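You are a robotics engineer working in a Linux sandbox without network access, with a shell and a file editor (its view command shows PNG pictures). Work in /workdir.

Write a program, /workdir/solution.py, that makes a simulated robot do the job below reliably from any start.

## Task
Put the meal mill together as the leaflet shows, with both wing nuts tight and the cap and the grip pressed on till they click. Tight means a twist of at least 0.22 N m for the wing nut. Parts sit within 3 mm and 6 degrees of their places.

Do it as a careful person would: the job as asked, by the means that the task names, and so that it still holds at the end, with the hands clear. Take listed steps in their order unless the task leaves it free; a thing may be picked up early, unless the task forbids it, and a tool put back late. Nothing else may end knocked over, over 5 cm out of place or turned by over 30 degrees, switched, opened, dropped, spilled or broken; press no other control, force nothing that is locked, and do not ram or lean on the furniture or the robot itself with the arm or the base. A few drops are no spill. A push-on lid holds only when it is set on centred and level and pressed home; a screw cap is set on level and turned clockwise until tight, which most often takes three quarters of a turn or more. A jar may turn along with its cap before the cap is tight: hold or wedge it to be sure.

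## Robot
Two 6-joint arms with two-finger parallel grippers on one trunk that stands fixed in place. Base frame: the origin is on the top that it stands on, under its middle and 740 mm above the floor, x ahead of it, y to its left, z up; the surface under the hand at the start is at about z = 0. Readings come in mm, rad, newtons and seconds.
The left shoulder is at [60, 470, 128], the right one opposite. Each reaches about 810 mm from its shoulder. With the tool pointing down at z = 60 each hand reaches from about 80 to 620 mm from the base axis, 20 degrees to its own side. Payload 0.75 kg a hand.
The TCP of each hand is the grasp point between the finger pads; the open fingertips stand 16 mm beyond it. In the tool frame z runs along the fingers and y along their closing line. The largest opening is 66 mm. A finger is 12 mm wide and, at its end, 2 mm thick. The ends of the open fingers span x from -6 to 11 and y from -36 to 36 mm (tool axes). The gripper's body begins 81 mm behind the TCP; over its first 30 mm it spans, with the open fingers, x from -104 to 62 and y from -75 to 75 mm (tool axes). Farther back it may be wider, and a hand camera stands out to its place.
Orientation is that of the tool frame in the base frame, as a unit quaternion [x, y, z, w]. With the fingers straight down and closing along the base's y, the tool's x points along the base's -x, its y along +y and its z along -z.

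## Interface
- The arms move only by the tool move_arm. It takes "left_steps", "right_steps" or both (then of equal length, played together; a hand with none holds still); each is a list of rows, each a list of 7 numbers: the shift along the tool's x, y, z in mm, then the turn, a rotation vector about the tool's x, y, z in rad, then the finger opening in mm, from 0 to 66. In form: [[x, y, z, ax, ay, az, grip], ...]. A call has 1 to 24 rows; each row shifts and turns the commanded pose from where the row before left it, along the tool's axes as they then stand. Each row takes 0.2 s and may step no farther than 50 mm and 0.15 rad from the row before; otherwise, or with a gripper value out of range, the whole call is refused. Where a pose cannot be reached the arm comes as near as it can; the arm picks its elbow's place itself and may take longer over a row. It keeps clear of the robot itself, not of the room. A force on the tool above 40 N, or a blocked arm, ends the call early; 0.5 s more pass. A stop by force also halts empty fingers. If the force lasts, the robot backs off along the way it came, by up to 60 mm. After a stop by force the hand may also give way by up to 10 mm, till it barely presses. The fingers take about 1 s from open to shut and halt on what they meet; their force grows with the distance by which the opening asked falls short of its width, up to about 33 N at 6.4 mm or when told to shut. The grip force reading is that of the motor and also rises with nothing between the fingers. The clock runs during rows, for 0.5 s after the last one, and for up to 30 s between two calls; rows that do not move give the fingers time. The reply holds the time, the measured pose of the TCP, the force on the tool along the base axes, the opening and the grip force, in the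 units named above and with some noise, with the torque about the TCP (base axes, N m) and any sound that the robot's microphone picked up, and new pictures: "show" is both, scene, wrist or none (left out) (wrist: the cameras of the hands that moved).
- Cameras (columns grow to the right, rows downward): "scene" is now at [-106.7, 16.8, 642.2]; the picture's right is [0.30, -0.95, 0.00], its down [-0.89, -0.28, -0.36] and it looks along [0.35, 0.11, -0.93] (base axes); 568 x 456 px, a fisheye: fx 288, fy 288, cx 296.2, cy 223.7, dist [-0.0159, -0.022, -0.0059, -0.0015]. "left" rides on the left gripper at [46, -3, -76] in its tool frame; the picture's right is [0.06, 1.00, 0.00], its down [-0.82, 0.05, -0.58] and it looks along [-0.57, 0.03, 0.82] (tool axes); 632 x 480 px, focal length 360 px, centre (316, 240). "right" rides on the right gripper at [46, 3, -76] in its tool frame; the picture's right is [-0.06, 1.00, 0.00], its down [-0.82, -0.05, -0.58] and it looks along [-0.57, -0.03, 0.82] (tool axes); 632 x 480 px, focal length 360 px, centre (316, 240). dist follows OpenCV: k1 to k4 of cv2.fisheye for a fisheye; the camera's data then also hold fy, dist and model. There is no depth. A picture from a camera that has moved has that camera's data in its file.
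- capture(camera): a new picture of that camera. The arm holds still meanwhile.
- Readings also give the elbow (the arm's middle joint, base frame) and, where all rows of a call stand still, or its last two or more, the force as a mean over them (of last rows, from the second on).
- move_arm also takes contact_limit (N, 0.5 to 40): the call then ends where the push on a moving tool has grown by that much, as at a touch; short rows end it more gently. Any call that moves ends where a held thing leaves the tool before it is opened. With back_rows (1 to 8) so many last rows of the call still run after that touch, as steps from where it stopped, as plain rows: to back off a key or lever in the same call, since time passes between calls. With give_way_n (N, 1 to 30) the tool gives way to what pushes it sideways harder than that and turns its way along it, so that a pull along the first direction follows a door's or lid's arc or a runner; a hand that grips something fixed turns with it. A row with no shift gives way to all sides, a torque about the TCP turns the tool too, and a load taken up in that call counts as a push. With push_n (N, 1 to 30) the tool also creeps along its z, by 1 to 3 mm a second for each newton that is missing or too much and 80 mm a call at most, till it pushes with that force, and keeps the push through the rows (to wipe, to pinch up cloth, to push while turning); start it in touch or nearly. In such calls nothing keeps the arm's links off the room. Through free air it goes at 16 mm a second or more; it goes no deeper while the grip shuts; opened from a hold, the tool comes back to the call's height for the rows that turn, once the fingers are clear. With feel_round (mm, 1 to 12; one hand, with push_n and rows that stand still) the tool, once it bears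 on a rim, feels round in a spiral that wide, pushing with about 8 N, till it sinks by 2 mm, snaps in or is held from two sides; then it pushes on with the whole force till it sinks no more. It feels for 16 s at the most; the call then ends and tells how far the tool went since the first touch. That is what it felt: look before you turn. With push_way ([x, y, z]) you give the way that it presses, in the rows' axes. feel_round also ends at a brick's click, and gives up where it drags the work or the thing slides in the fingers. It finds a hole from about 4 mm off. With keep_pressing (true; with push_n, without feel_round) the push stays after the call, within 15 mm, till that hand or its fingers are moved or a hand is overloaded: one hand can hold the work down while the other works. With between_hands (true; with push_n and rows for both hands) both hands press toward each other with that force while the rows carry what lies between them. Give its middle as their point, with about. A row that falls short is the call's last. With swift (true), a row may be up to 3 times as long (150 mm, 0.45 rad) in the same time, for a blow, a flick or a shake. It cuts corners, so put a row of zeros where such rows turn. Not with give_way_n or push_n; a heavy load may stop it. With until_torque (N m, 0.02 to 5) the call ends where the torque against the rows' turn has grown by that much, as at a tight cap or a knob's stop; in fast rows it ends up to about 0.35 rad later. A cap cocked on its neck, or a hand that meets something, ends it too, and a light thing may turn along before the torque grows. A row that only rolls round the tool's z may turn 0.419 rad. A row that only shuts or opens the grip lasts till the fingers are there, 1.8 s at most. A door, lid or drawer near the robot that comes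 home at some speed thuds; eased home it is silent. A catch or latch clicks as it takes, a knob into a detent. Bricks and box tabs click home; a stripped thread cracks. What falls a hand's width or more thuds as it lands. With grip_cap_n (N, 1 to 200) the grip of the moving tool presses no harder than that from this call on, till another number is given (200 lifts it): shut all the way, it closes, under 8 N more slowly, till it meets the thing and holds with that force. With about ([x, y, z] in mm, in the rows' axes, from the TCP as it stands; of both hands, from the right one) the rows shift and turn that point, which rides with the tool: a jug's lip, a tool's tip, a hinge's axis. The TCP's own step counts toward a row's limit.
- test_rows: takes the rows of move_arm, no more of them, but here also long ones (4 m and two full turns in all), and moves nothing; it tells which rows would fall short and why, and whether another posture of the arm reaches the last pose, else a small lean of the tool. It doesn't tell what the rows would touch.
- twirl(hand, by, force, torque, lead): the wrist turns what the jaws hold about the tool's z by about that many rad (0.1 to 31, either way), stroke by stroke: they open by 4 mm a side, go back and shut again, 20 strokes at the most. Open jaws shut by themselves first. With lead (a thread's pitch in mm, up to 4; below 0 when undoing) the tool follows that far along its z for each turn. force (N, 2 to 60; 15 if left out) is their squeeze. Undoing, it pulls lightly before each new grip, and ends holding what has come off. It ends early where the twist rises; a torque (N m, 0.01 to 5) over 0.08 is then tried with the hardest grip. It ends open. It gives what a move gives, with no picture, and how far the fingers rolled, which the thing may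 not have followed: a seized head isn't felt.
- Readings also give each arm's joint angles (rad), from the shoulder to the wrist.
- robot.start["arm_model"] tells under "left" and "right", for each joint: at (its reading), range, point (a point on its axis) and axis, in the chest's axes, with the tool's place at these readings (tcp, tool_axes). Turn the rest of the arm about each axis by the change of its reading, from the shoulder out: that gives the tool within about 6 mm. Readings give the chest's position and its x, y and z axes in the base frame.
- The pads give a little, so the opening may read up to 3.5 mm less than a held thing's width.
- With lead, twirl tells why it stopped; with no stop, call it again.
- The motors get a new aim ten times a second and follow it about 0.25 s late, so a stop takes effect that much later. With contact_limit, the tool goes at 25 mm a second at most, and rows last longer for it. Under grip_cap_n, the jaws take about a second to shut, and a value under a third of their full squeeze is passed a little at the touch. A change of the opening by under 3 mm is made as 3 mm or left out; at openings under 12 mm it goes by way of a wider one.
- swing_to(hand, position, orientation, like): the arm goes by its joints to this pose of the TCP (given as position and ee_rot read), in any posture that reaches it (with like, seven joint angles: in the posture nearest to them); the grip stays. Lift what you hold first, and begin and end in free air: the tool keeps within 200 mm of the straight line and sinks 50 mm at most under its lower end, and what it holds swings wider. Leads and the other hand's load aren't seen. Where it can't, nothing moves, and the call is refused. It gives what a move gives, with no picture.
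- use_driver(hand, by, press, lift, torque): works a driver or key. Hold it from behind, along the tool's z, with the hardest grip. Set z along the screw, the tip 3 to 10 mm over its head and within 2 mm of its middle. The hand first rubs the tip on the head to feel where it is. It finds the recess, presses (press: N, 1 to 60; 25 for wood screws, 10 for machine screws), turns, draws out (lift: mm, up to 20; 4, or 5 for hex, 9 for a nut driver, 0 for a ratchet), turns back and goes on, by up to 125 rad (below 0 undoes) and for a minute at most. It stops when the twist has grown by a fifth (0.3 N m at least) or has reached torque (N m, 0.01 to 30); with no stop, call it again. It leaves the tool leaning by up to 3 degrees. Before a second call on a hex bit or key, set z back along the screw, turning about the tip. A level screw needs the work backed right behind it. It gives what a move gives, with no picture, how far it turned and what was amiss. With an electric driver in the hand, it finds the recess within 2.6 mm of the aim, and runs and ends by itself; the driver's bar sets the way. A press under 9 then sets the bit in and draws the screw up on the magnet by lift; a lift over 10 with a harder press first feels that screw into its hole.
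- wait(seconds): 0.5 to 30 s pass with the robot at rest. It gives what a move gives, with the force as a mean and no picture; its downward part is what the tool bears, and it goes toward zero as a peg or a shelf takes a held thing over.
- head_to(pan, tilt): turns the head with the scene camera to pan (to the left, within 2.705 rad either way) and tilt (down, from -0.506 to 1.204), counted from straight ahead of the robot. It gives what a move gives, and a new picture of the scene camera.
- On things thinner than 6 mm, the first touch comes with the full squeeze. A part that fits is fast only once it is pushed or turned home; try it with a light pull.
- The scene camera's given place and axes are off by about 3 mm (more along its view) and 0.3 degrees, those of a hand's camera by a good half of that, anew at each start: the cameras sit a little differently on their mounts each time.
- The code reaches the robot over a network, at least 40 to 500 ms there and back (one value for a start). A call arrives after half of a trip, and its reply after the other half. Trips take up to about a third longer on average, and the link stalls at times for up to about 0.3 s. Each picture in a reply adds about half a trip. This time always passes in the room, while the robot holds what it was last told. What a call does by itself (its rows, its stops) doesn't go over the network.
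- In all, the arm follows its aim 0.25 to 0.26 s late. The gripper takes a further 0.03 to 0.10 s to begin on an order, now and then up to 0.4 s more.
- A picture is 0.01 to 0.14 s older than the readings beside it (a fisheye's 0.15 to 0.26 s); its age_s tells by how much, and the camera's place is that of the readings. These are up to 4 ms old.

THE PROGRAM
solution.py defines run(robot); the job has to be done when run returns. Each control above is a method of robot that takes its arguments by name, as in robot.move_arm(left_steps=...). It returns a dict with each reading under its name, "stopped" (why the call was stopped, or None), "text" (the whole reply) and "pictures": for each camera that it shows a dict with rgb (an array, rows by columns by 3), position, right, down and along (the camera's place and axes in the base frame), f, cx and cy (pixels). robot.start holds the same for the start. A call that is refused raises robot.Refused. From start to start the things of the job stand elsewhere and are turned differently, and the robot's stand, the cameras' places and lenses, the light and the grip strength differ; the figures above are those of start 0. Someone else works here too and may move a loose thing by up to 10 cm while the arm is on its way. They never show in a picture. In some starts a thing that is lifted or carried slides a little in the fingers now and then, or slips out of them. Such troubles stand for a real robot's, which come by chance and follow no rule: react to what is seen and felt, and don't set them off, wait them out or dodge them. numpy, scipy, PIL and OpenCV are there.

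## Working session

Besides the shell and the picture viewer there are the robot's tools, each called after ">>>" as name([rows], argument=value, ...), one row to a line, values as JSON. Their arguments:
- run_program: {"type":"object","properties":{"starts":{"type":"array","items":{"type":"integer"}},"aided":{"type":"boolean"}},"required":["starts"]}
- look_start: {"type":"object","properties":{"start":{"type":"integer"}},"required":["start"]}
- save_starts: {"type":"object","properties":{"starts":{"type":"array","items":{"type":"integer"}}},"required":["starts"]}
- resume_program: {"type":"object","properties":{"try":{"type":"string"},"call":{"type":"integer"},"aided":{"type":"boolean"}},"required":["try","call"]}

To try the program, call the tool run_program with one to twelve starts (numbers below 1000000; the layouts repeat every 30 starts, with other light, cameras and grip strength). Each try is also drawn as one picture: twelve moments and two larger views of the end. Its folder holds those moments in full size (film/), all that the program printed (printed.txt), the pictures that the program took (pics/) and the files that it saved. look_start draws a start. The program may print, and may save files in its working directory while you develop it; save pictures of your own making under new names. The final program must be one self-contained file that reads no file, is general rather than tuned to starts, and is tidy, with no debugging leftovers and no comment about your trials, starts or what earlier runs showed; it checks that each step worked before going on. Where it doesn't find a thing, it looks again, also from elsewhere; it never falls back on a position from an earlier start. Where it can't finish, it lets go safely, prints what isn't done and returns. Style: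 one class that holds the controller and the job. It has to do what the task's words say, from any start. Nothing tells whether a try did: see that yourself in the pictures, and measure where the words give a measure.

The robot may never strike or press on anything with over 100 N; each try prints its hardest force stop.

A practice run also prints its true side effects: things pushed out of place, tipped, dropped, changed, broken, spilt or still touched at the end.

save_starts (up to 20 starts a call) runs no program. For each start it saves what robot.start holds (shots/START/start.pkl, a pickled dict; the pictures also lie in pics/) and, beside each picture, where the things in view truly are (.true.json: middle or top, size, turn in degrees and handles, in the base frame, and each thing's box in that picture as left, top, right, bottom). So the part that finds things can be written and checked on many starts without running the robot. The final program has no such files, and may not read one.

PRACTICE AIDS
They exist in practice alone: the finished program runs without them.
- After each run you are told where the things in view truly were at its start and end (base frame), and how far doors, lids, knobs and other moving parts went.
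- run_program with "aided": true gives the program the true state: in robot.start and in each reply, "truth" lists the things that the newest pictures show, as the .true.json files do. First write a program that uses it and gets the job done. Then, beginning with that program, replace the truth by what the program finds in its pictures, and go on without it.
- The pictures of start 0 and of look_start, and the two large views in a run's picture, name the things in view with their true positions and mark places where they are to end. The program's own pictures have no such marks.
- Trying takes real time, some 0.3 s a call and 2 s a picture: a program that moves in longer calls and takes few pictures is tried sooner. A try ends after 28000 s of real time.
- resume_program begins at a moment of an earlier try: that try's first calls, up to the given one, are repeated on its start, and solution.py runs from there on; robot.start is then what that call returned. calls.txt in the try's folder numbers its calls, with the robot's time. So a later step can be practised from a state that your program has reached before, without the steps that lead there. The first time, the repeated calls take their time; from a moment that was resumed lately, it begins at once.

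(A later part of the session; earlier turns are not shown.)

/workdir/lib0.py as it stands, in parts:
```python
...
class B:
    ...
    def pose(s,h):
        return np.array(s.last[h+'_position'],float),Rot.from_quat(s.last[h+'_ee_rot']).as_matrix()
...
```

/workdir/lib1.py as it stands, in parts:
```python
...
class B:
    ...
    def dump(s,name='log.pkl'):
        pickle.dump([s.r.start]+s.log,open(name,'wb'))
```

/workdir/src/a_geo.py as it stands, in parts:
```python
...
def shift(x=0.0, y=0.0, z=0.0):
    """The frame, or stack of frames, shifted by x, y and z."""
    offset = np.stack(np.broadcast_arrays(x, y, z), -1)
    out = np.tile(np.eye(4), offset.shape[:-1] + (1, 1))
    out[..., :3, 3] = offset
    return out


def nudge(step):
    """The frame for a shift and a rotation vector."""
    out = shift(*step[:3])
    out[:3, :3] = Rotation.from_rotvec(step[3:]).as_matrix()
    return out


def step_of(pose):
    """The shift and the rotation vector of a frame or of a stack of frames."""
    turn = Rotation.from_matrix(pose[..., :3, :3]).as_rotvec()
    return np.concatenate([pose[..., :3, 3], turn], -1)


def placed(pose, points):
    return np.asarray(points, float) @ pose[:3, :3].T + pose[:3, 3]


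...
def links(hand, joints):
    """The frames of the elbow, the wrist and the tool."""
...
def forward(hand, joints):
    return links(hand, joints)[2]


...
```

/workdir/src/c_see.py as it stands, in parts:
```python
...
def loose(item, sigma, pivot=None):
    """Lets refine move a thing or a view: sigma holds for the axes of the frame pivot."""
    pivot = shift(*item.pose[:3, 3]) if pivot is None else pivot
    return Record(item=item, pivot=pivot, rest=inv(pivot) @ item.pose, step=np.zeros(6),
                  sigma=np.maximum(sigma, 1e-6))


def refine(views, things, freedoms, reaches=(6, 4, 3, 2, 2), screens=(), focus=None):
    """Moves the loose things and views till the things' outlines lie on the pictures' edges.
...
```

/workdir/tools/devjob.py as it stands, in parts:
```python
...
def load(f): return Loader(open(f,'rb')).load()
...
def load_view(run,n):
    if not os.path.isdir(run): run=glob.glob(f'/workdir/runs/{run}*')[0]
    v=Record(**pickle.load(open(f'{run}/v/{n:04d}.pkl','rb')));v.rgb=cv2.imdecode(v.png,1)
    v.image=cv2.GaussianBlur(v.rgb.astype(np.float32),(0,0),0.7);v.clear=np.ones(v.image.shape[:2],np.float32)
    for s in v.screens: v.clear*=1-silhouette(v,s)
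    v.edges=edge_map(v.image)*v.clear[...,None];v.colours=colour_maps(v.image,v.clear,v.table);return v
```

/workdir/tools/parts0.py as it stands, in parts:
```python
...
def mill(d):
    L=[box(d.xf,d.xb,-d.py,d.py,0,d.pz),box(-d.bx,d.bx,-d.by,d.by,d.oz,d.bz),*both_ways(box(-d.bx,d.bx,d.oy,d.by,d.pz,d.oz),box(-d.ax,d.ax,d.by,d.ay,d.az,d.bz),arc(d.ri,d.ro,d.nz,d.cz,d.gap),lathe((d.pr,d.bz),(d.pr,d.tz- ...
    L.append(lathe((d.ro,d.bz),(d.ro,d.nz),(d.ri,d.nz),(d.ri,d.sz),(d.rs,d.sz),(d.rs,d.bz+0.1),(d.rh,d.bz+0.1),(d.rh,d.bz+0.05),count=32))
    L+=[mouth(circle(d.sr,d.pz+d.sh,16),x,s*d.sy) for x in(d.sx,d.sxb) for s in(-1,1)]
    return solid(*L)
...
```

View /workdir/view/a.png

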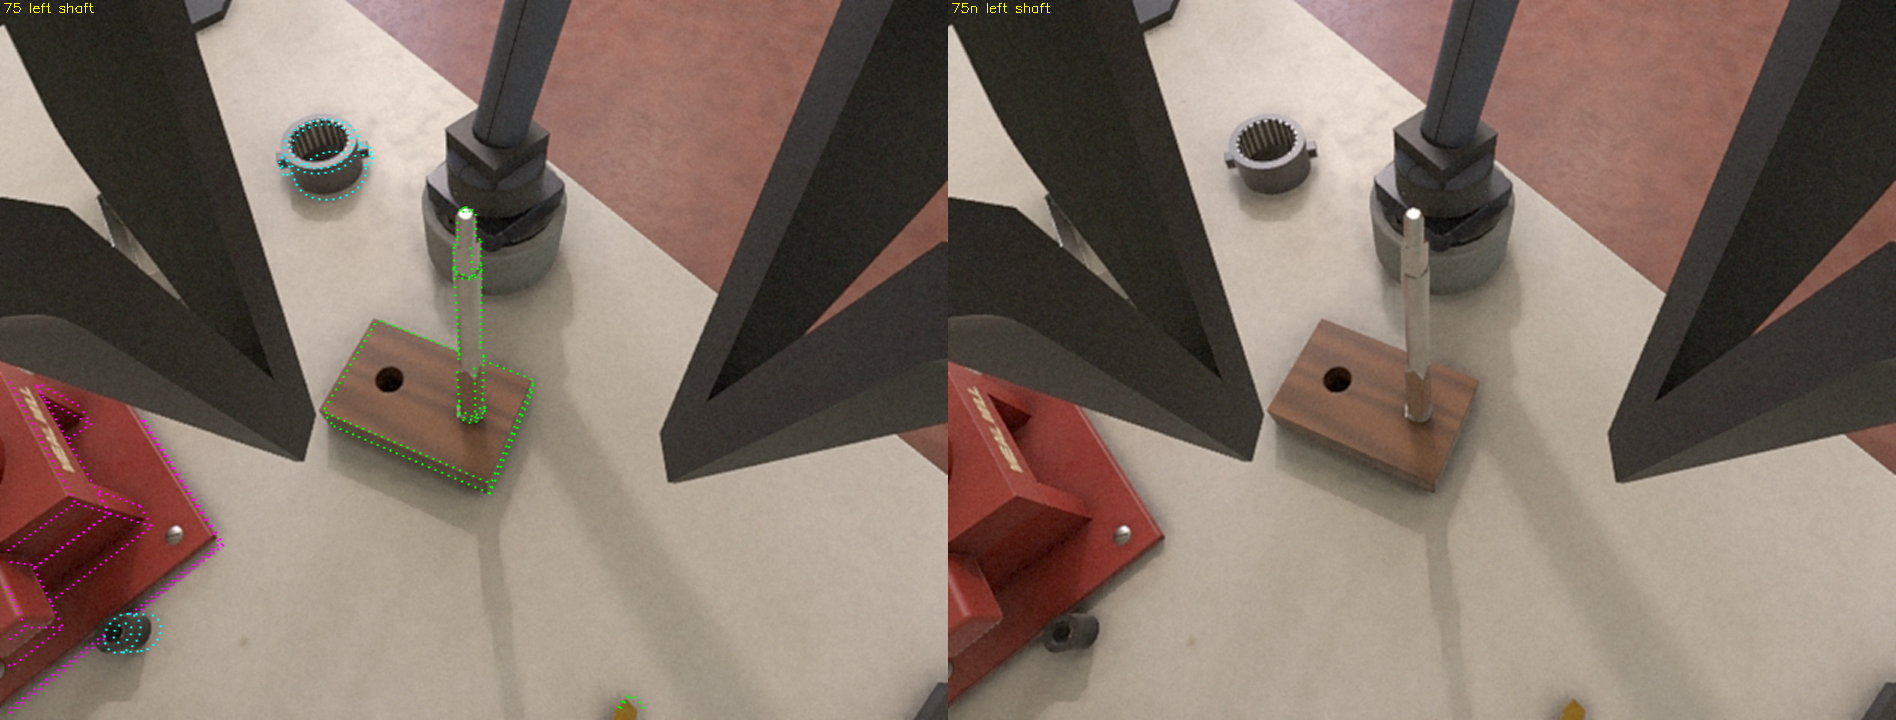

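```bash
cd /workdir; cat tools/cal2.py | head -40; cat /tmp/plan1.txt | tail -12
```

```text
import sys; sys.path[:0]=['/workdir','/workdir/tools']
from vis1 import *
from scipy.optimize import least_squares
def load(h,q):
    T,P,A=chain(h,q);pts=[(0.8,P[1]*.3+P[2]*.7,2),(0.75,P[2]*.45+P[3]*.55,3),(0.8,placed(T,np.array([-10,0,-110.])),6)]
    return np.array([sum(np.cross(p-P[j],[0,0,-9.81e-3*w])@A[j] for w,p,n in pts if j<n) for j in range(6)])
def run(O,terms):
    sz=dict(off=6,flex=6,cam=6,base=6,gain=6,lash=6,fric=6)
    def unpack(x):
        M=frame(rz(x[2]/100),[x[0],x[1],0]);o=3;A={}
        for h in SIDE:
            A[h]={k:np.zeros(6) for k in sz}
            for k in terms: A[h][k]=x[o:o+6];o+=6
        return M,A
    tau=[load(o['h'],o['q']) for o in O]
    sc=np.array([1,1,1,1e-3,1e-3,1e-3])
    def res(x):
        M,A=unpack(x);r=[]
        for o,t in zip(O,tau):
            a=A[o['h']];q=o['q']+1e-3*(a['off']+a['flex']*t+a['gain']*o['q']+a['lash']*np.tanh(t/0.05)+a['fric']*np.tanh((o['qc']-o['q'])/0.003))
            S=frame(None,shoulder(o['h']))
            Tt=S@nudge(a['base']*sc)@inv(S)@fk(o['h'],q);Tm=M@inv(o['T'])@inv(o['C']@nudge(a['cam']*sc))
            r.append(np.r_[Tt[:3,3]-Tm[:3,3],rotvec(Tt@inv(Tm))*200])
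        return np.r_[np.ravel(r),x[3:]*0.02]
    x0=np.r_[O[0]['M'][:2,3],0,np.zeros(12*len(terms))]
    s=least_squares(res,x0,loss='soft_l1');M,A=unpack(s.x);r=s.fun[:6*len(O)].reshape(-1,6)
    print(terms,'M',s.x[:3],O[0]['M'][:2,3])
    for h in SIDE:
        k=np.array([o['h']==h for o in O]);print('  ',h,'rms',np.sqrt((r[k]**2).mean(0))*[1,1,1,.286,.286,.286],' '.join('%s%s'%(t,np.round(A[h][t],1)) for t in terms))
if __name__=='__main__':
  for name in sys.argv[1:]:
    O=[o for o in pickle.load(open(f'runs/{name}/cal.pkl','rb')) if o['inl']>0.45 and o['n']>400];print(name,len(O))
    for terms in (['off','cam'],['off','flex','cam'],['off','flex','cam','base']): run(O,terms)
8 [ 342. -138.] shaft:r0 pan:r-25 cone burr:r-50d3(5s) worm:r40 ring burr:r54d6 hopper:r0 spacer:l-33d2 spacer:l-24>r0 bridge:r0 bush:l54 wing nut:NONE wing nut:l-40>r0 setting ring:r0 crank:r0 cap:r0d2 grip:l-33>r12 15s
9 [340. -27.] shaft:l24 pan:r-15 cone burr:l-50(4s) worm:r40 ring burr:r54d6 hopper:l0 spacer:l-12 spacer:l-43d2 bridge:r-24 bush:r-24d2(3s) wing nut:l-33>l12 wing nut:l-40>r0 setting ring:r-12 crank:r12 cap:r-12d2 grip:l84 17s
10 [342.  69.] shaft:l0 pan:l-25 cone burr:r-50d3 worm:r54 ring burr:r54d6 hopper:l0 spacer:l0 spacer:l-24d2 bridge:r-40 bush:l-12d2 wing nut:NONE wing nut:r47>r-12 setting ring:l-12 crank:r-33 cap:r-44d2 grip:NONE 11s
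11 [336. -28.] shaft:l24 pan:NONE cone burr:r-50d3(4s) worm:r46 ring burr:r54d6 hopper:r35 spacer:l0 spacer:r-12d2 bridge:r-24 bush:l-33 wing nut:l47>l12 wing nut:NONE setting ring:r-12 crank:r12 cap:r-12d2 grip:l-72 15s
12 [347. -33.] shaft:l24 pan:r15>r-15 cone burr:r54d3(4s) worm:r40 ring burr:r54d6 hopper:l0 spacer:l-12 spacer:r-40d2(4s) bridge:r-24 bush:l-40d2 wing nut:l-40>l12 wing nut:r84>r47>r0(4s) setting ring:r-12 crank:r-12 cap:r-12d2 grip:l-84 21s
13 [345.  74.] shaft:l0 pan:NONE cone burr:l0>l-50d3(10s) worm:r54 ring burr:r0>l54d6(6s) hopper:l0 spacer:l0 spacer:l-24d2 bridge:r-40 bush:l24 wing nut:NONE wing nut:r47>r-12 setting ring:r-43 crank:r-33 cap:r-44d2 grip:l-72 23s
14 [339. -33.] shaft:l24 pan:l0>r-15 cone burr:r-50d3 worm:r40 ring burr:r54d6 hopper:l0 spacer:l-12 spacer:r-12d2 bridge:r-24 bush:l-40d2 wing nut:l50>l12 wing nut:l-84>l47>r0 setting ring:r-12 crank:r12>r-12 cap:r-12d2 grip:l-72 12s
15 [344.  68.] shaft:l0 pan:NONE cone burr:r-50d3 worm:l40 ring burr:r54d6 hopper:l0 spacer:l0 spacer:l-24d2 bridge:r-40 bush:l-12d2 wing nut:l47>l0 wing nut:l84>r47>r-12 setting ring:r-40 crank:r-33 cap:absent grip:l-84 10s
16 [337. -26.] shaft:l24 pan:r-15 cone burr:r-50d3 worm:r40 ring burr:r54d6 hopper:l0 spacer:l0 spacer:l-43d2 bridge:r-24 bush:l-43d2 wing nut:l-40>l0 wing nut:l84>l47>r0 setting ring:r-12 crank:r-12 cap:r-12d2 grip:r-33 8s
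17 [332. -30.] shaft:l24 pan:r-15d2 cone burr:r-50d3 worm:r40 ring burr:r0>r54d6(9s) hopper:r0 spacer:l0 spacer:l-43d2 bridge:r24 bush:l-33 wing nut:l-84>l47>l12 wing nut:NONE setting ring:r-12 crank:r-12 cap:r-12d2 grip:l54 18s
18 [342.  69.] shaft:l0 pan:r-25 cone burr:l-50 worm:l0>l40 ring burr:r0>l54d6(6s) hopper:l0 spacer:l-12d2 spacer:l-43d2 bridge:l-40 bush:l-12d2 wing nut:NONE wing nut:l54>r-12 setting ring:l-33 crank:r-33 cap:l-12d2 grip:l-40 17s
19 [ 332. -131.] shaft:r0 pan:r-15 cone burr:r-50d3 worm:r40 ring burr:r54d6 hopper:r0 spacer:l-24d2 spacer:absent bridge:r0 bush:r-24d2 wing nut:l47>r0 wing nut:l-40>r12 setting ring:r0 crank:r0 cap:r0d2 grip:NONE 11s
```

```bash
cd /workdir; cat > tools/cal3.py <<'E'
from devjob import *
def torques(hand,q):
    side=SIDE[hand];e,w,t=links(hand,q);S=SHOULDER[hand]
    A=[np.array([0,0,side]),e[:3,1],e[:3,1],w[:3,0]*side,(w@rx(side*q[3]))[:3,1],t[:3,2]*side];P=[S,S,e[:3,3],w[:3,3],w[:3,3],w[:3,3]]
    pts=[(0.8,S*.3+e[:3,3]*.7,2),(0.75,e[:3,3]*.45+w[:3,3]*.55,3),(0.8,placed(t,(-10,0,-110.)),6)]
    return np.array([sum(np.cross(p-P[j],[0,0,-9.81e-3*m])@A[j] for m,p,n in pts if j<n) for j in range(6)])
def gather(run):
    run=glob.glob(f'/workdir/runs/{run}*')[0]
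    if os.path.exists(run+'/obs.pkl'): return pickle.load(open(run+'/obs.pkl','rb'))
    S=load(run+'/ck_0.pkl')['state'];mill=S['mill'];O=[];calls=pickle.load(open(run+'/calls.pkl','rb'))
    for f in sorted(glob.glob(run+'/v/*.pkl'))[:32]:
        v=load_view(run,int(f[-8:-4]))
        if v.camera=='scene': continue
        refine([v],[mill],[loose(v,(30,30,30,.2,.2,.2),mill.pose@shift(z=70))],(8,5,3,2,2))
        c=[c for c in calls if c['n']<v.n][-1]
        if mill.fit>0.4 and mill.count>300: O.append(dict(h=v.camera,q=v.joints,seen=inv(v.pose)@mill.pose,tag=v.tag,n=v.n,count=mill.count,lens=S['arms'][v.camera].lens,way=c['way'][v.camera],M=mill.pose))
    pickle.dump(O,open(run+'/obs.pkl','wb'));return O
def fit(O,terms,train,W=dict(off=.06*.3,mount=.06,flex=.05,lash=.2,fric=.2,gain=.1,base=.2)):
    tau=[torques(o['h'],o['q']) for o in O];sc=np.array([1,1,1,1e-3,1e-3,1e-3]);mid=shift(z=70)
    def errs(x,idx):
        M=shift(x[0],x[1])@O[0]['M']@rz(x[2]/300);A={h:dict(zip(terms,v)) for h,v in zip(SIDE,x[3:].reshape(2,-1,6))};r=[]
        for i in idx:
            o=O[i];a=A[o['h']];g=lambda k:a.get(k,np.zeros(6))
            q=o['q']+1e-3*(g('off')+g('flex')*tau[i]+g('gain')*o['q']+g('lash')*np.tanh(tau[i]/.05)+g('fric')*o['way'])
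            S=shift(*SHOULDER[o['h']])
            r.append(inv(M@mid)@S@nudge(g('base')*sc)@inv(S)@forward(o['h'],q)@nudge(g('mount')*sc*[1,1,1,3,3,3])@o['lens']@o['seen']@mid)
        return step_of(np.array(r))*(1,1,1,200,200,200),A
    w=np.r_[.06,.06,.06,np.tile(np.repeat([W[t] for t in terms],6),2)]
    s=least_squares(lambda x:np.r_[errs(x,train)[0].ravel(),w*x],np.zeros(len(w)),loss='soft_l1')
    r,A=errs(s.x,range(len(O)));test=[i for i in range(len(O)) if i not in train]
    print(terms,s.x[:3],'train',np.sqrt((r[train]**2).mean(0)),'test',np.sqrt((r[test]**2).mean(0)) if test else '');return r,A
if __name__=='__main__':
  for run in sys.argv[1:]:
    O=gather(run);print(len(O));tr=[i for i,o in enumerate(O) if o['tag']=='cal']
    for terms in (['off','mount'],['off','mount','flex'],['off','mount','flex','lash'],['off','mount','flex','fric'],['off','mount','flex','base']):
        r,A=fit(O,terms,tr)
        if len(terms)<4: print(np.c_[[o['n'] for o in O],[o['count'] for o in O],r][len(tr):])
        r,A=fit(O,terms,list(range(len(O))))
        for h in SIDE: print('    ',h,' '.join('%s%s'%(t,np.round(A[h][t],1)) for t in terms))
E
python tools/cal3.py 013
```

```text
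18
['off', 'mount'] [-0.02  0.03 -0.05] train [0.36 0.69 0.74 0.5  0.57 0.34] test 
[]
['off', 'mount'] [-0.02  0.03 -0.05] train [0.36 0.69 0.74 0.5  0.57 0.34] test 
     left off[-12.5   3.    5.6  10.8   4.6  -3. ] mount[ 0.5  1.1 -3.7 -1.2 -0.5  0.8]
     right off[-4.2  1.6 -5.6 18.2 -6.9 12. ] mount[ 1.4  0.3 -3.8 -1.6 -0.4  3.2]
['off', 'mount', 'flex'] [0.22 0.29 0.14] train [0.41 0.58 0.64 0.43 0.52 0.35] test 
[]
['off', 'mount', 'flex'] [0.22 0.29 0.14] train [0.41 0.58 0.64 0.43 0.52 0.35] test 
     left off[-13.3  -0.3  -2.1  11.    3.4  -3.1] mount[ 0.6  1.2 -4.1 -1.2 -0.4  0.8] flex[ 0.   0.4  2.8 -4.  -1.4 -2.1]
     right off[-4.7 -1.5 -8.  18.6 -8.3 11.4] mount[ 1.5  0.2 -4.6 -1.5 -0.5  3.1] flex[-0.   0.7  0.9 -5.5 -3.  -3.4]
['off', 'mount', 'flex', 'lash'] [0.27 0.31 0.13] train [0.38 0.54 0.63 0.42 0.54 0.34] test 
['off', 'mount', 'flex', 'lash'] [0.27 0.31 0.13] train [0.38 0.54 0.63 0.42 0.54 0.34] test 
     left off[-13.4  -0.5  -1.7  10.9   2.9  -3.2] mount[ 0.6  1.2 -4.2 -1.3 -0.4  0.9] flex[ 0.   0.4  2.8 -1.9 -1.4 -1.1] lash[ 0.  -0.  -0.  -0.5 -0.  -1.4]
     right off[-4.6 -1.9 -6.6 18.6 -9.5 11.4] mount[ 1.6  0.2 -4.8 -1.5 -0.5  3.1] flex[-0.   0.8  0.7 -2.4 -5.  -1.7] lash[-0.  -0.  -0.1 -0.8  1.  -2.1]
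['off', 'mount', 'flex', 'fric'] [0.24 0.26 0.21] train [0.35 0.53 0.64 0.42 0.49 0.35] test 
['off', 'mount', 'flex', 'fric'] [0.24 0.26 0.21] train [0.35 0.53 0.64 0.42 0.49 0.35] test 
     left off[-12.9  -1.5  -4.2  10.4   3.2  -2.7] mount[ 0.6  1.1 -4.1 -1.1 -0.4  0.7] flex[ 0.   0.6  3.5 -5.1  0.1 -0.6] fric[-0.3 -0.   0.7 -0.1  0.4 -0.9]
     right off[ -5.   -1.5 -11.   18.7  -8.1  11.2] mount[ 1.6  0.1 -4.4 -1.3 -0.4  3. ] flex[-0.   0.7  1.6 -3.5 -1.8 -3.5] fric[ 0.4 -0.5 -0.8  0.6 -0.2 -0.3]
['off', 'mount', 'flex', 'base'] [-0.92 -0.02  2.44] train [0.37 0.43 0.44 0.28 0.34 0.32] test 
['off', 'mount', 'flex', 'base'] [-0.92 -0.02  2.44] train [0.37 0.43 0.44 0.28 0.34 0.32] test 
     left off[-12.5  -1.7  -1.6  14.1   4.8   2.2] mount[ 0.7  0.3 -4.8 -0.2 -0.3 -0.6] flex[ 0.   0.8  2.9 -2.9 -1.5 -1.6] base[ 0.2 -0.4 -1.6  0.8 -8.3  0.1]
     right off[-2.8 -3.4 -2.7 16.9 -8.2  7.9] mount[ 1.9 -0.4 -5.3 -0.7 -0.3  2.1] flex[ 0.   0.9  0.2 -3.5  0.  -3. ] base[-0.1  0.4 -1.2  4.5  2.4 -0. ]
```

```bash
cd /workdir && ls -la . src tools && wc -l src/*.py tools/*.py && cat solution.py cfg.json
```

```text
.:
total 124
drwxr-xr-x 11 agent agent  4096 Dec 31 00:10 .
drwxr-xr-x 22 root  root   4096 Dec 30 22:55 ..
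drwxr-xr-x  2 agent agent  4096 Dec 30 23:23 __pycache__
drwxr-xr-x  2 agent agent  4096 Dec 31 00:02 build
-rw-r--r--  1 agent agent    11 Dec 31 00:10 cfg.json
-rw-r--r--  1 agent agent  2069 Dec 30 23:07 lib0.py
-rw-r--r--  1 agent agent  4206 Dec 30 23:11 lib1.py
-rw-r--r--  1 agent agent   833 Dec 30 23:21 mill_d.pkl
-rw-r--r--  1 agent agent  4982 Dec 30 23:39 mills.pkl
drwxr-xr-x  2 agent agent  4096 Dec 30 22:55 pics
-rw-r--r--  1 agent agent 33104 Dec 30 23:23 ramp_out.pkl
drwxr-xr-x 17 agent agent  4096 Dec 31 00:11 runs
drwxr-xr-x 32 agent agent  4096 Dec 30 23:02 shots
-rw-r--r--  1 agent agent  1207 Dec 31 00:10 solution.py
drwxr-xr-x  2 agent agent  4096 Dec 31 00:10 src
drwxr-xr-x  3 agent agent  4096 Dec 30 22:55 start0
drwxr-xr-x  3 agent agent  4096 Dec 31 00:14 tools
drwxr-xr-x  2 agent agent  4096 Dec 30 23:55 view
-rw-r--r--  1 agent agent  9391 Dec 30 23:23 vis1.py

src:
total 104
drwxr-xr-x  2 agent agent  4096 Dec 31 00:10 .
drwxr-xr-x 11 agent agent  4096 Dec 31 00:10 ..
-rw-r--r--  1 agent agent  8776 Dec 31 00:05 a_geo.py
-rw-r--r--  1 agent agent  2655 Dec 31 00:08 b_models.py
-rw-r--r--  1 agent agent  7465 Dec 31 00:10 b_parts.py
-rw-r--r--  1 agent agent 13604 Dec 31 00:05 c_see.py
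-rw-r--r--  1 agent agent 13228 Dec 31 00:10 d_job.py
-rw-r--r--  1 agent agent 12338 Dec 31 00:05 e_look.py
-rw-r--r--  1 agent agent  8452 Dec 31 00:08 f_plan.py
-rw-r--r--  1 agent agent  9955 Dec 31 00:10 g_work.py

tools:
total 140
drwxr-xr-x  3 agent agent 4096 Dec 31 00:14 .
drwxr-xr-x 11 agent agent 4096 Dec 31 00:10 ..
drwxr-xr-x  2 agent agent 4096 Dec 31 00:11 __pycache__
-rw-r--r--  1 agent agent  667 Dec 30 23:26 cal1.py
-rw-r--r--  1 agent agent 1857 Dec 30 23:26 cal2.py
-rw-r--r--  1 agent agent 2925 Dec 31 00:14 cal3.py
-rw-r--r--  1 agent agent  942 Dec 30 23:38 chk1.py
-rw-r--r--  1 agent agent  421 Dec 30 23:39 chk2.py
-rw-r--r--  1 agent agent 1318 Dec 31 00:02 col.py
-rw-r--r--  1 agent agent  393 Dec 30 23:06 crop.py
-rw-r--r--  1 agent agent 4142 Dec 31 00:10 dev.py
-rw-r--r--  1 agent agent 5857 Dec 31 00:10 devjob.py
-rw-r--r--  1 agent agent 1843 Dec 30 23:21 dimfit.py
-rw-r--r--  1 agent agent 1118 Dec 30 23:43 fing.py
-rw-r--r--  1 agent agent  949 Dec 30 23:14 fric.py
-rw-r--r--  1 agent agent  928 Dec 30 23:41 fric2.py
-rw-r--r--  1 agent agent  977 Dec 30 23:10 kin_test.py
-rw-r--r--  1 agent agent 2752 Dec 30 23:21 mill0.py
-rw-r--r--  1 agent agent 2134 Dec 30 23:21 mill1.py
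-rw-r--r--  1 agent agent  702 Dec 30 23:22 mill2.py
-rw-r--r--  1 agent agent  276 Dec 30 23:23 mill3.py
-rw-r--r--  1 agent agent  880 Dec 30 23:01 mont.py
-rw-r--r--  1 agent agent 2260 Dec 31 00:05 parts0.py
-rw-r--r--  1 agent agent 5035 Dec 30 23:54 parts1.py
-rw-r--r--  1 agent agent 1287 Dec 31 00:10 plan_test.py
-rw-r--r--  1 agent agent  458 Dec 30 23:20 ramp.py
-rw-r--r--  1 agent agent  905 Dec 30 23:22 ramp2.py
-rw-r--r--  1 agent agent  445 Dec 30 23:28 rep.py
-rw-r--r--  1 agent agent  855 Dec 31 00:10 show.py
-rw-r--r--  1 agent agent  520 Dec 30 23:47 t1.py
-rw-r--r--  1 agent agent  545 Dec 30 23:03 tab.py
-rw-r--r--  1 agent agent  248 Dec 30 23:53 v1.py
   225 src/a_geo.py
    58 src/b_models.py
   120 src/b_parts.py
   268 src/c_see.py
   256 src/d_job.py
   221 src/e_look.py
   147 src/f_plan.py
   204 src/g_work.py
    13 tools/cal1.py
    33 tools/cal2.py
    39 tools/cal3.py
    14 tools/chk1.py
     9 tools/chk2.py
    23 tools/col.py
     9 tools/crop.py
    55 tools/dev.py
    93 tools/devjob.py
    29 tools/dimfit.py
    19 tools/fing.py
    16 tools/fric.py
    13 tools/fric2.py
    13 tools/kin_test.py
    28 tools/mill0.py
    32 tools/mill1.py
    12 tools/mill2.py
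     5 tools/mill3.py
    16 tools/mont.py
    35 tools/parts0.py
    47 tools/parts1.py
    22 tools/plan_test.py
    10 tools/ramp.py
    18 tools/ramp2.py
     7 tools/rep.py
    12 tools/show.py
     8 tools/t1.py
    11 tools/tab.py
     4 tools/v1.py
  2144 total
import sys
sys.path[:0]=['/workdir','/workdir/tools']
from devjob import *
class Dev(Logged,Assembler): pass
def run(robot):
    a=Dev(robot);a.setup();cfg=json.load(open('/workdir/cfg.json'));first=0
    try:
        if cfg.get('restore'):
            a.restore(cfg['restore']);first=cfg['first']
        else:
            a.find_mill();a.things+=keep_outs(a.mill.pose)
            for h in SIDE:
                arm=a.arms[h];r=robot.start
                a.note(a.robot.swing_to(hand=h,position=list(r[h+'_position']),orientation=list(r[h+'_ee_rot']),like=list(r[h+'_joint angles'])))
                a.say(a.reply['text'][:300],step_of(inv(arm.aim)@reading_pose(a.reply,h)))
            for h in SIDE: a.park(h)
            a.tag='cal';V=a.calibrate();a.say('misfit',len(a.misfit),np.sqrt((a.misfit**2).mean(0)))
            a.tag='survey';V=a.survey(V);a.say('views',len(V))
            a.things+=from_truth(truth_things(start_no()))
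        for i,st in list(enumerate(STAGES))[first:cfg.get('last',99)]:
            a.checkpoint(i);a.tag=st.name;a.say('STAGE',i,st.name)
            if not a.fit_part(st): a.say('FAILED');break
        else: a.checkpoint(i+1)
    finally:
        a.checkpoint('end')
{"last":5}
```

```bash
cd /workdir && cat src/a_geo.py src/b_models.py
```

```text
"""Puts the meal mill together with two arms, by sight and by touch.

Lengths are in mm and angles in rad. A pose is a 4x4 frame in the robot's base frame.
The parts are known as meshes, which are fitted to the edges in the pictures. The arms
are calibrated on the mill's body, so all planning is done in true poses.
"""
from itertools import product
from types import SimpleNamespace as Record

import cv2
import numpy as np
from numpy import pi, radians
from numpy.linalg import inv, norm
from scipy.ndimage import percentile_filter
from scipy.optimize import least_squares
from scipy.sparse.csgraph import dijkstra
from scipy.spatial import ConvexHull, cKDTree
from scipy.spatial.transform import Rotation

# ---------------------------------------------------------------------------- frames


def spin(axis, angle):
    """The frame, or stack of frames, turned about axis 0, 1 or 2."""
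    angle = np.asarray(angle, float)
    out = np.tile(np.eye(4), angle.shape + (1, 1))
    a, b = (axis + 1) % 3, (axis + 2) % 3
    out[..., a, a] = out[..., b, b] = np.cos(angle)
    out[..., b, a], out[..., a, b] = np.sin(angle), -np.sin(angle)
    return out


def rx(angle):
    return spin(0, angle)


def ry(angle):
    return spin(1, angle)


def rz(angle):
    return spin(2, angle)


def shift(x=0.0, y=0.0, z=0.0):
    """The frame, or stack of frames, shifted by x, y and z."""
    offset = np.stack(np.broadcast_arrays(x, y, z), -1)
    out = np.tile(np.eye(4), offset.shape[:-1] + (1, 1))
    out[..., :3, 3] = offset
    return out


def nudge(step):
    """The frame for a shift and a rotation vector."""
    out = shift(*step[:3])
    out[:3, :3] = Rotation.from_rotvec(step[3:]).as_matrix()
    return out


def step_of(pose):
    """The shift and the rotation vector of a frame or of a stack of frames."""
    turn = Rotation.from_matrix(pose[..., :3, :3]).as_rotvec()
    return np.concatenate([pose[..., :3, 3], turn], -1)


def placed(pose, points):
    return np.asarray(points, float) @ pose[:3, :3].T + pose[:3, 3]


def unit(vectors):
    return vectors / (norm(vectors, axis=-1, keepdims=True) + 1e-12)


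def box_corners(points):
    return np.array(list(product(*zip(points.min(0), points.max(0)))))


def between(first, last, count):
    """Poses in even steps along the straight way; the last is included, the first is not."""
    step = step_of(inv(first) @ last)
    return np.array([first @ nudge(step * (i + 1) / count) for i in range(count)])


def pointing(yaw, pitch):
    """The tool's axes with the fingers down, leant towards the heading yaw by pitch."""
    return rz(yaw) @ ry(pi - np.asarray(pitch))


# ------------------------------------------------------------------------------ arms

SIDE = {'left': -1.0, 'right': 1.0}
OTHER = {'left': 'right', 'right': 'left'}
SHOULDER = {hand: np.array([60.0, -470.0 * side, 128.0]) for hand, side in SIDE.items()}
UPPER_ARM, ELBOW_BEND, FOREARM, HAND_LENGTH = 305.88, 0.19595, 300.0, 199.75
JOINT_LOW = np.array([-2.9, -1.7, 0.46, -2.95, 0.3, -2.95])
JOINT_HIGH = np.array([2.9, 1.17, 3.0, 2.95, 2.14, 2.95])
JOINT_FRICTION = np.array([4.0, 9.0, 7.0, 3.0, 3.0, 5.0]) * 1e-3
JOINT_LEVER = np.array([450.0, 450.0, 350.0, 200.0, 200.0, 130.0])
FULL_OPENING = 66.0


def links(hand, joints):
    """The frames of the elbow, the wrist and the tool."""
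    side, q = SIDE[hand], np.moveaxis(np.asarray(joints, float), -1, 0)
    elbow = shift(*SHOULDER[hand]) @ rz(side * q[0]) @ ry(q[1] + ELBOW_BEND) @ shift(z=UPPER_ARM)
    wrist = elbow @ ry(q[2] - ELBOW_BEND - pi / 2) @ shift(x=FOREARM)
    tool = wrist @ rx(side * q[3]) @ ry(q[4]) @ rx(side * q[5]) @ ry(pi / 2) @ shift(z=HAND_LENGTH)
    return elbow, wrist, tool


def forward(hand, joints):
    return links(hand, joints)[2]


def backward(hand, pose):
    """The joints for a tool pose or a stack of them; NaN where it is too far."""
    side = SIDE[hand]
    x, y, z = np.moveaxis(pose[..., :3, 3] - pose[..., :3, 2] * HAND_LENGTH - SHOULDER[hand], -1, 0)
    heading, span = np.arctan2(y, x), np.sqrt(x * x + y * y + z * z)
    with np.errstate(invalid='ignore'):
        inner = np.arccos((UPPER_ARM**2 + span**2 - FOREARM**2) / (2 * UPPER_ARM * span))
        elbow = np.arccos((UPPER_ARM**2 + FOREARM**2 - span**2) / (2 * UPPER_ARM * FOREARM))
    lift, bend = np.arctan2(np.hypot(x, y), z) - inner - ELBOW_BEND, pi - elbow + ELBOW_BEND
    m = ry(pi / 2 - lift - bend) @ rz(-heading) @ pose @ ry(-pi / 2)
    return np.stack([side * heading, lift, bend, side * np.arctan2(m[..., 1, 0], -m[..., 2, 0]),
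                     np.arccos(np.clip(m[..., 0, 0], -1, 1)),
                     side * np.arctan2(m[..., 0, 1], m[..., 0, 2])], -1)


def joint_room(joints):
    """How far the joints are from their nearest limit; negative where there is no solution."""
    return np.nan_to_num(np.minimum(joints - JOINT_LOW, JOINT_HIGH - joints).min(-1), nan=-1.0)


def reading_pose(reply, hand):
    pose = shift(*reply[hand + '_position'])
    pose[:3, :3] = Rotation.from_quat(reply[hand + '_ee_rot']).as_matrix()
    return pose


# ---------------------------------------------------------------------------- meshes
# A loft is a stack of closed rings of points, an array of rings by points by 3.


def circle(radius, z, count=24):
    angle = np.arange(count) * 2 * pi / count
    radius *= 1 + (pi / count) ** 2 / 3
    return np.c_[radius * np.cos(angle), radius * np.sin(angle), np.full(count, float(z))]


def square(width, z, count=24):
    ring = circle(1.0, z, count)
    ring[:, :2] *= width / 2 / abs(ring[:, :2]).max(1, keepdims=True)
    return ring


def lathe(*profile, count=24):
    """A turned shape, from (radius, z) pairs or ready rings, going out, up and in again."""
    return np.array([circle(*ring, count) if len(ring) == 2 else ring for ring in profile])


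def capped(*rings):
    ends = [np.broadcast_to(ring.mean(0), ring.shape) for ring in (rings[0], rings[-1])]
    return np.array([ends[0], *rings, ends[1]])


def rectangle(x0, x1, y0, y1, z):
    return np.array([(x0, y0, z), (x1, y0, z), (x1, y1, z), (x0, y1, z)], float)


def prism(corners, z0, z1):
    return capped(*(np.c_[corners, np.full(len(corners), float(z))] for z in (z0, z1)))


def box(x0, x1, y0, y1, z0, z1):
    return capped(rectangle(x0, x1, y0, y1, z0), rectangle(x0, x1, y0, y1, z1))


def mouth(ring, x=0.0, y=0.0):
    """The rim of a hole in an upward face."""
    top = ring + (x, y, 0.01)
    return np.array([top - (0, 0, 0.2), top, np.broadcast_to(top.mean(0), top.shape)])


def both_ways(*lofts):
    return [placed(rz(angle), loft) for loft in lofts for angle in (0, pi)]


def solid(*lofts):
    """The mesh of some lofts: corners, triangles, and edges with their two faces' normals."""
    corners, triangles, edges, normals, start = [], [], [], [], 0
    for loft in lofts:
        index = start + np.arange(loft[..., 0].size).reshape(loft.shape[:2])
        beside, next_point = np.roll(index, -1, 1), np.roll(loft, -1, 1)
        faces = unit(np.cross(next_point[1:] - loft[:-1], loft[1:] - next_point[:-1]))
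        triangles += [np.dstack([index[:-1], beside[:-1], beside[1:]]),
                      np.dstack([index[:-1], beside[1:], index[1:]])]
        edges += [np.dstack([index[:-1], index[1:]]), np.dstack([index[1:-1], beside[1:-1]])]
        normals += [np.stack([np.roll(faces, 1, 1), faces], 2), np.stack([faces[:-1], faces[1:]], 2)]
        if np.allclose(loft[0], loft[-1]):
            edges.append(np.c_[index[0], beside[0]])
            normals.append(np.stack([faces[-1], faces[0]], 1))
        corners.append(loft.reshape(-1, 3))
        start += index.size
    corners = np.concatenate(corners)
    triangles = np.concatenate([t.reshape(-1, 3) for t in triangles])
    edges = np.concatenate([e.reshape(-1, 2) for e in edges])
    normals = np.concatenate([n.reshape(-1, 2, 3) for n in normals])
    a, b, c = corners[triangles.T]
    flatness = (normals[:, 0] * normals[:, 1]).sum(1)
    keep = ((norm(corners[edges[:, 0]] - corners[edges[:, 1]], axis=1) > 1e-6)
            & (flatness < 0.99999) & (norm(normals, axis=2).min(1) > 0.5))
    return Record(corners=corners, triangles=triangles[norm(np.cross(b - a, c - a), axis=1) > 1e-6],
                  edges=edges[keep], normals=normals[keep], sharp=flatness[keep] < 0.8)


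def cloud_of(mesh, spacing=4.0):
    """Points spread evenly over a mesh."""
    points = []
    for triangle in mesh.corners[mesh.triangles]:
        count = int(norm(triangle - triangle[[1, 2, 0]], axis=1).max() / spacing) + 1
        u, v = np.array(np.triu_indices(count + 1)) / count
        points.append(np.c_[u, v - u, 1 - v] @ triangle)
    points = np.concatenate(points)
    return points[np.unique(np.round(points / spacing), axis=0, return_index=True)[1]]


# -------------------------------------------------------------------------- the hand

FINGER = ((-30, -15.2, 18.1, 2.8, 19.6), (16, -1.3, 8.5, -0.4, 1.3))      # z, x from, to, y from, to
FINGER_ROOT = ((-75, -24, 24, 4, 24), (-44, -27, 27, 3, 24), (-30, -18, 19, 2.8, 20))
HAND_BOXES = ((-22, 22, -76, 76, -108, -75), (20, 66, -13, 13, -92, -66), (-105, -25, -28, 28, -138, -91),
              (-33, 33, -32, 32, -235, -81))


def finger_loft(sections, opening, side=1, grow=0.0):
    return capped(*(rectangle(x0 - grow, x1 + grow,
                              *sorted(side * (opening / 2 + y) for y in (y0 - grow, y1 + grow)),
                              z + grow * (z > 0)) for z, x0, x1, y0, y1 in sections))


def fingers(opening, grow=0.0, sections=FINGER_ROOT[:2] + FINGER):
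    return [finger_loft(sections, opening, side, grow) for side in (-1, 1)]


def planes_of(lofts):
    """The bounding planes of each loft's convex hull, as one padded array."""
    planes = [np.unique(ConvexHull(loft.reshape(-1, 3)).equations.round(6), axis=0) for loft in lofts]
    return np.array([np.resize(p, (max(map(len, planes)), 4)) for p in planes], np.float32)


HAND_BODY = [box(*size) for size in HAND_BOXES]
BODY_PLANES = planes_of(HAND_BODY)
FINGER_PLANES = planes_of([finger_loft(FINGER, 0), finger_loft(FINGER_ROOT, 0)])
HAND_CLOUD = cloud_of(solid(*HAND_BODY, *fingers(FULL_OPENING)), 10)
HAND_CORNERS = np.unique(np.concatenate([loft[1:-1].reshape(-1, 3) for loft in (*HAND_BODY, *fingers(1.0))]), axis=0)


def within(points, low, high):
    """The points that lie inside a box."""
    (x, y, z), low, high = points.T, np.float32(low), np.float32(high)
    return points.take(np.flatnonzero((x > low[0]) & (x < high[0]) & (y > low[1]) & (y < high[1])
                                      & (z > low[2]) & (z < high[2])), axis=0)


def gap(points, planes):
    """The least distance, or somewhat less, of any of the points from any of the hulls."""
    if not len(points):
        return np.inf
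    flat = planes.reshape(-1, 4)
    return float((flat[:, :3] @ points.T + flat[:, 3:]).reshape(*planes.shape[:2], -1).max(1).min())


def rod_cloud(start, end, radius):
    """Points on a rod of the robot."""
    axis = unit(np.subtract(end, start))
    u = unit(np.cross(axis, (0.3, 0.5, 0.8)))
    ring = circle(radius, 0, int(radius / 2))[:, :2] @ [u, np.cross(axis, u)]
    return (np.linspace(start, end, int(norm(np.subtract(end, start)) / 14) + 2)[:, None] + ring).reshape(-1, 3)


MAST = rod_cloud((-10, 0, 0), (-70, 0, 680), 42)
PEDESTAL = cloud_of(solid(lathe((108, 0), (108, 14), (72, 16), (72, 85), (60, 90), (60, 165), (0, 165))), 9)
```

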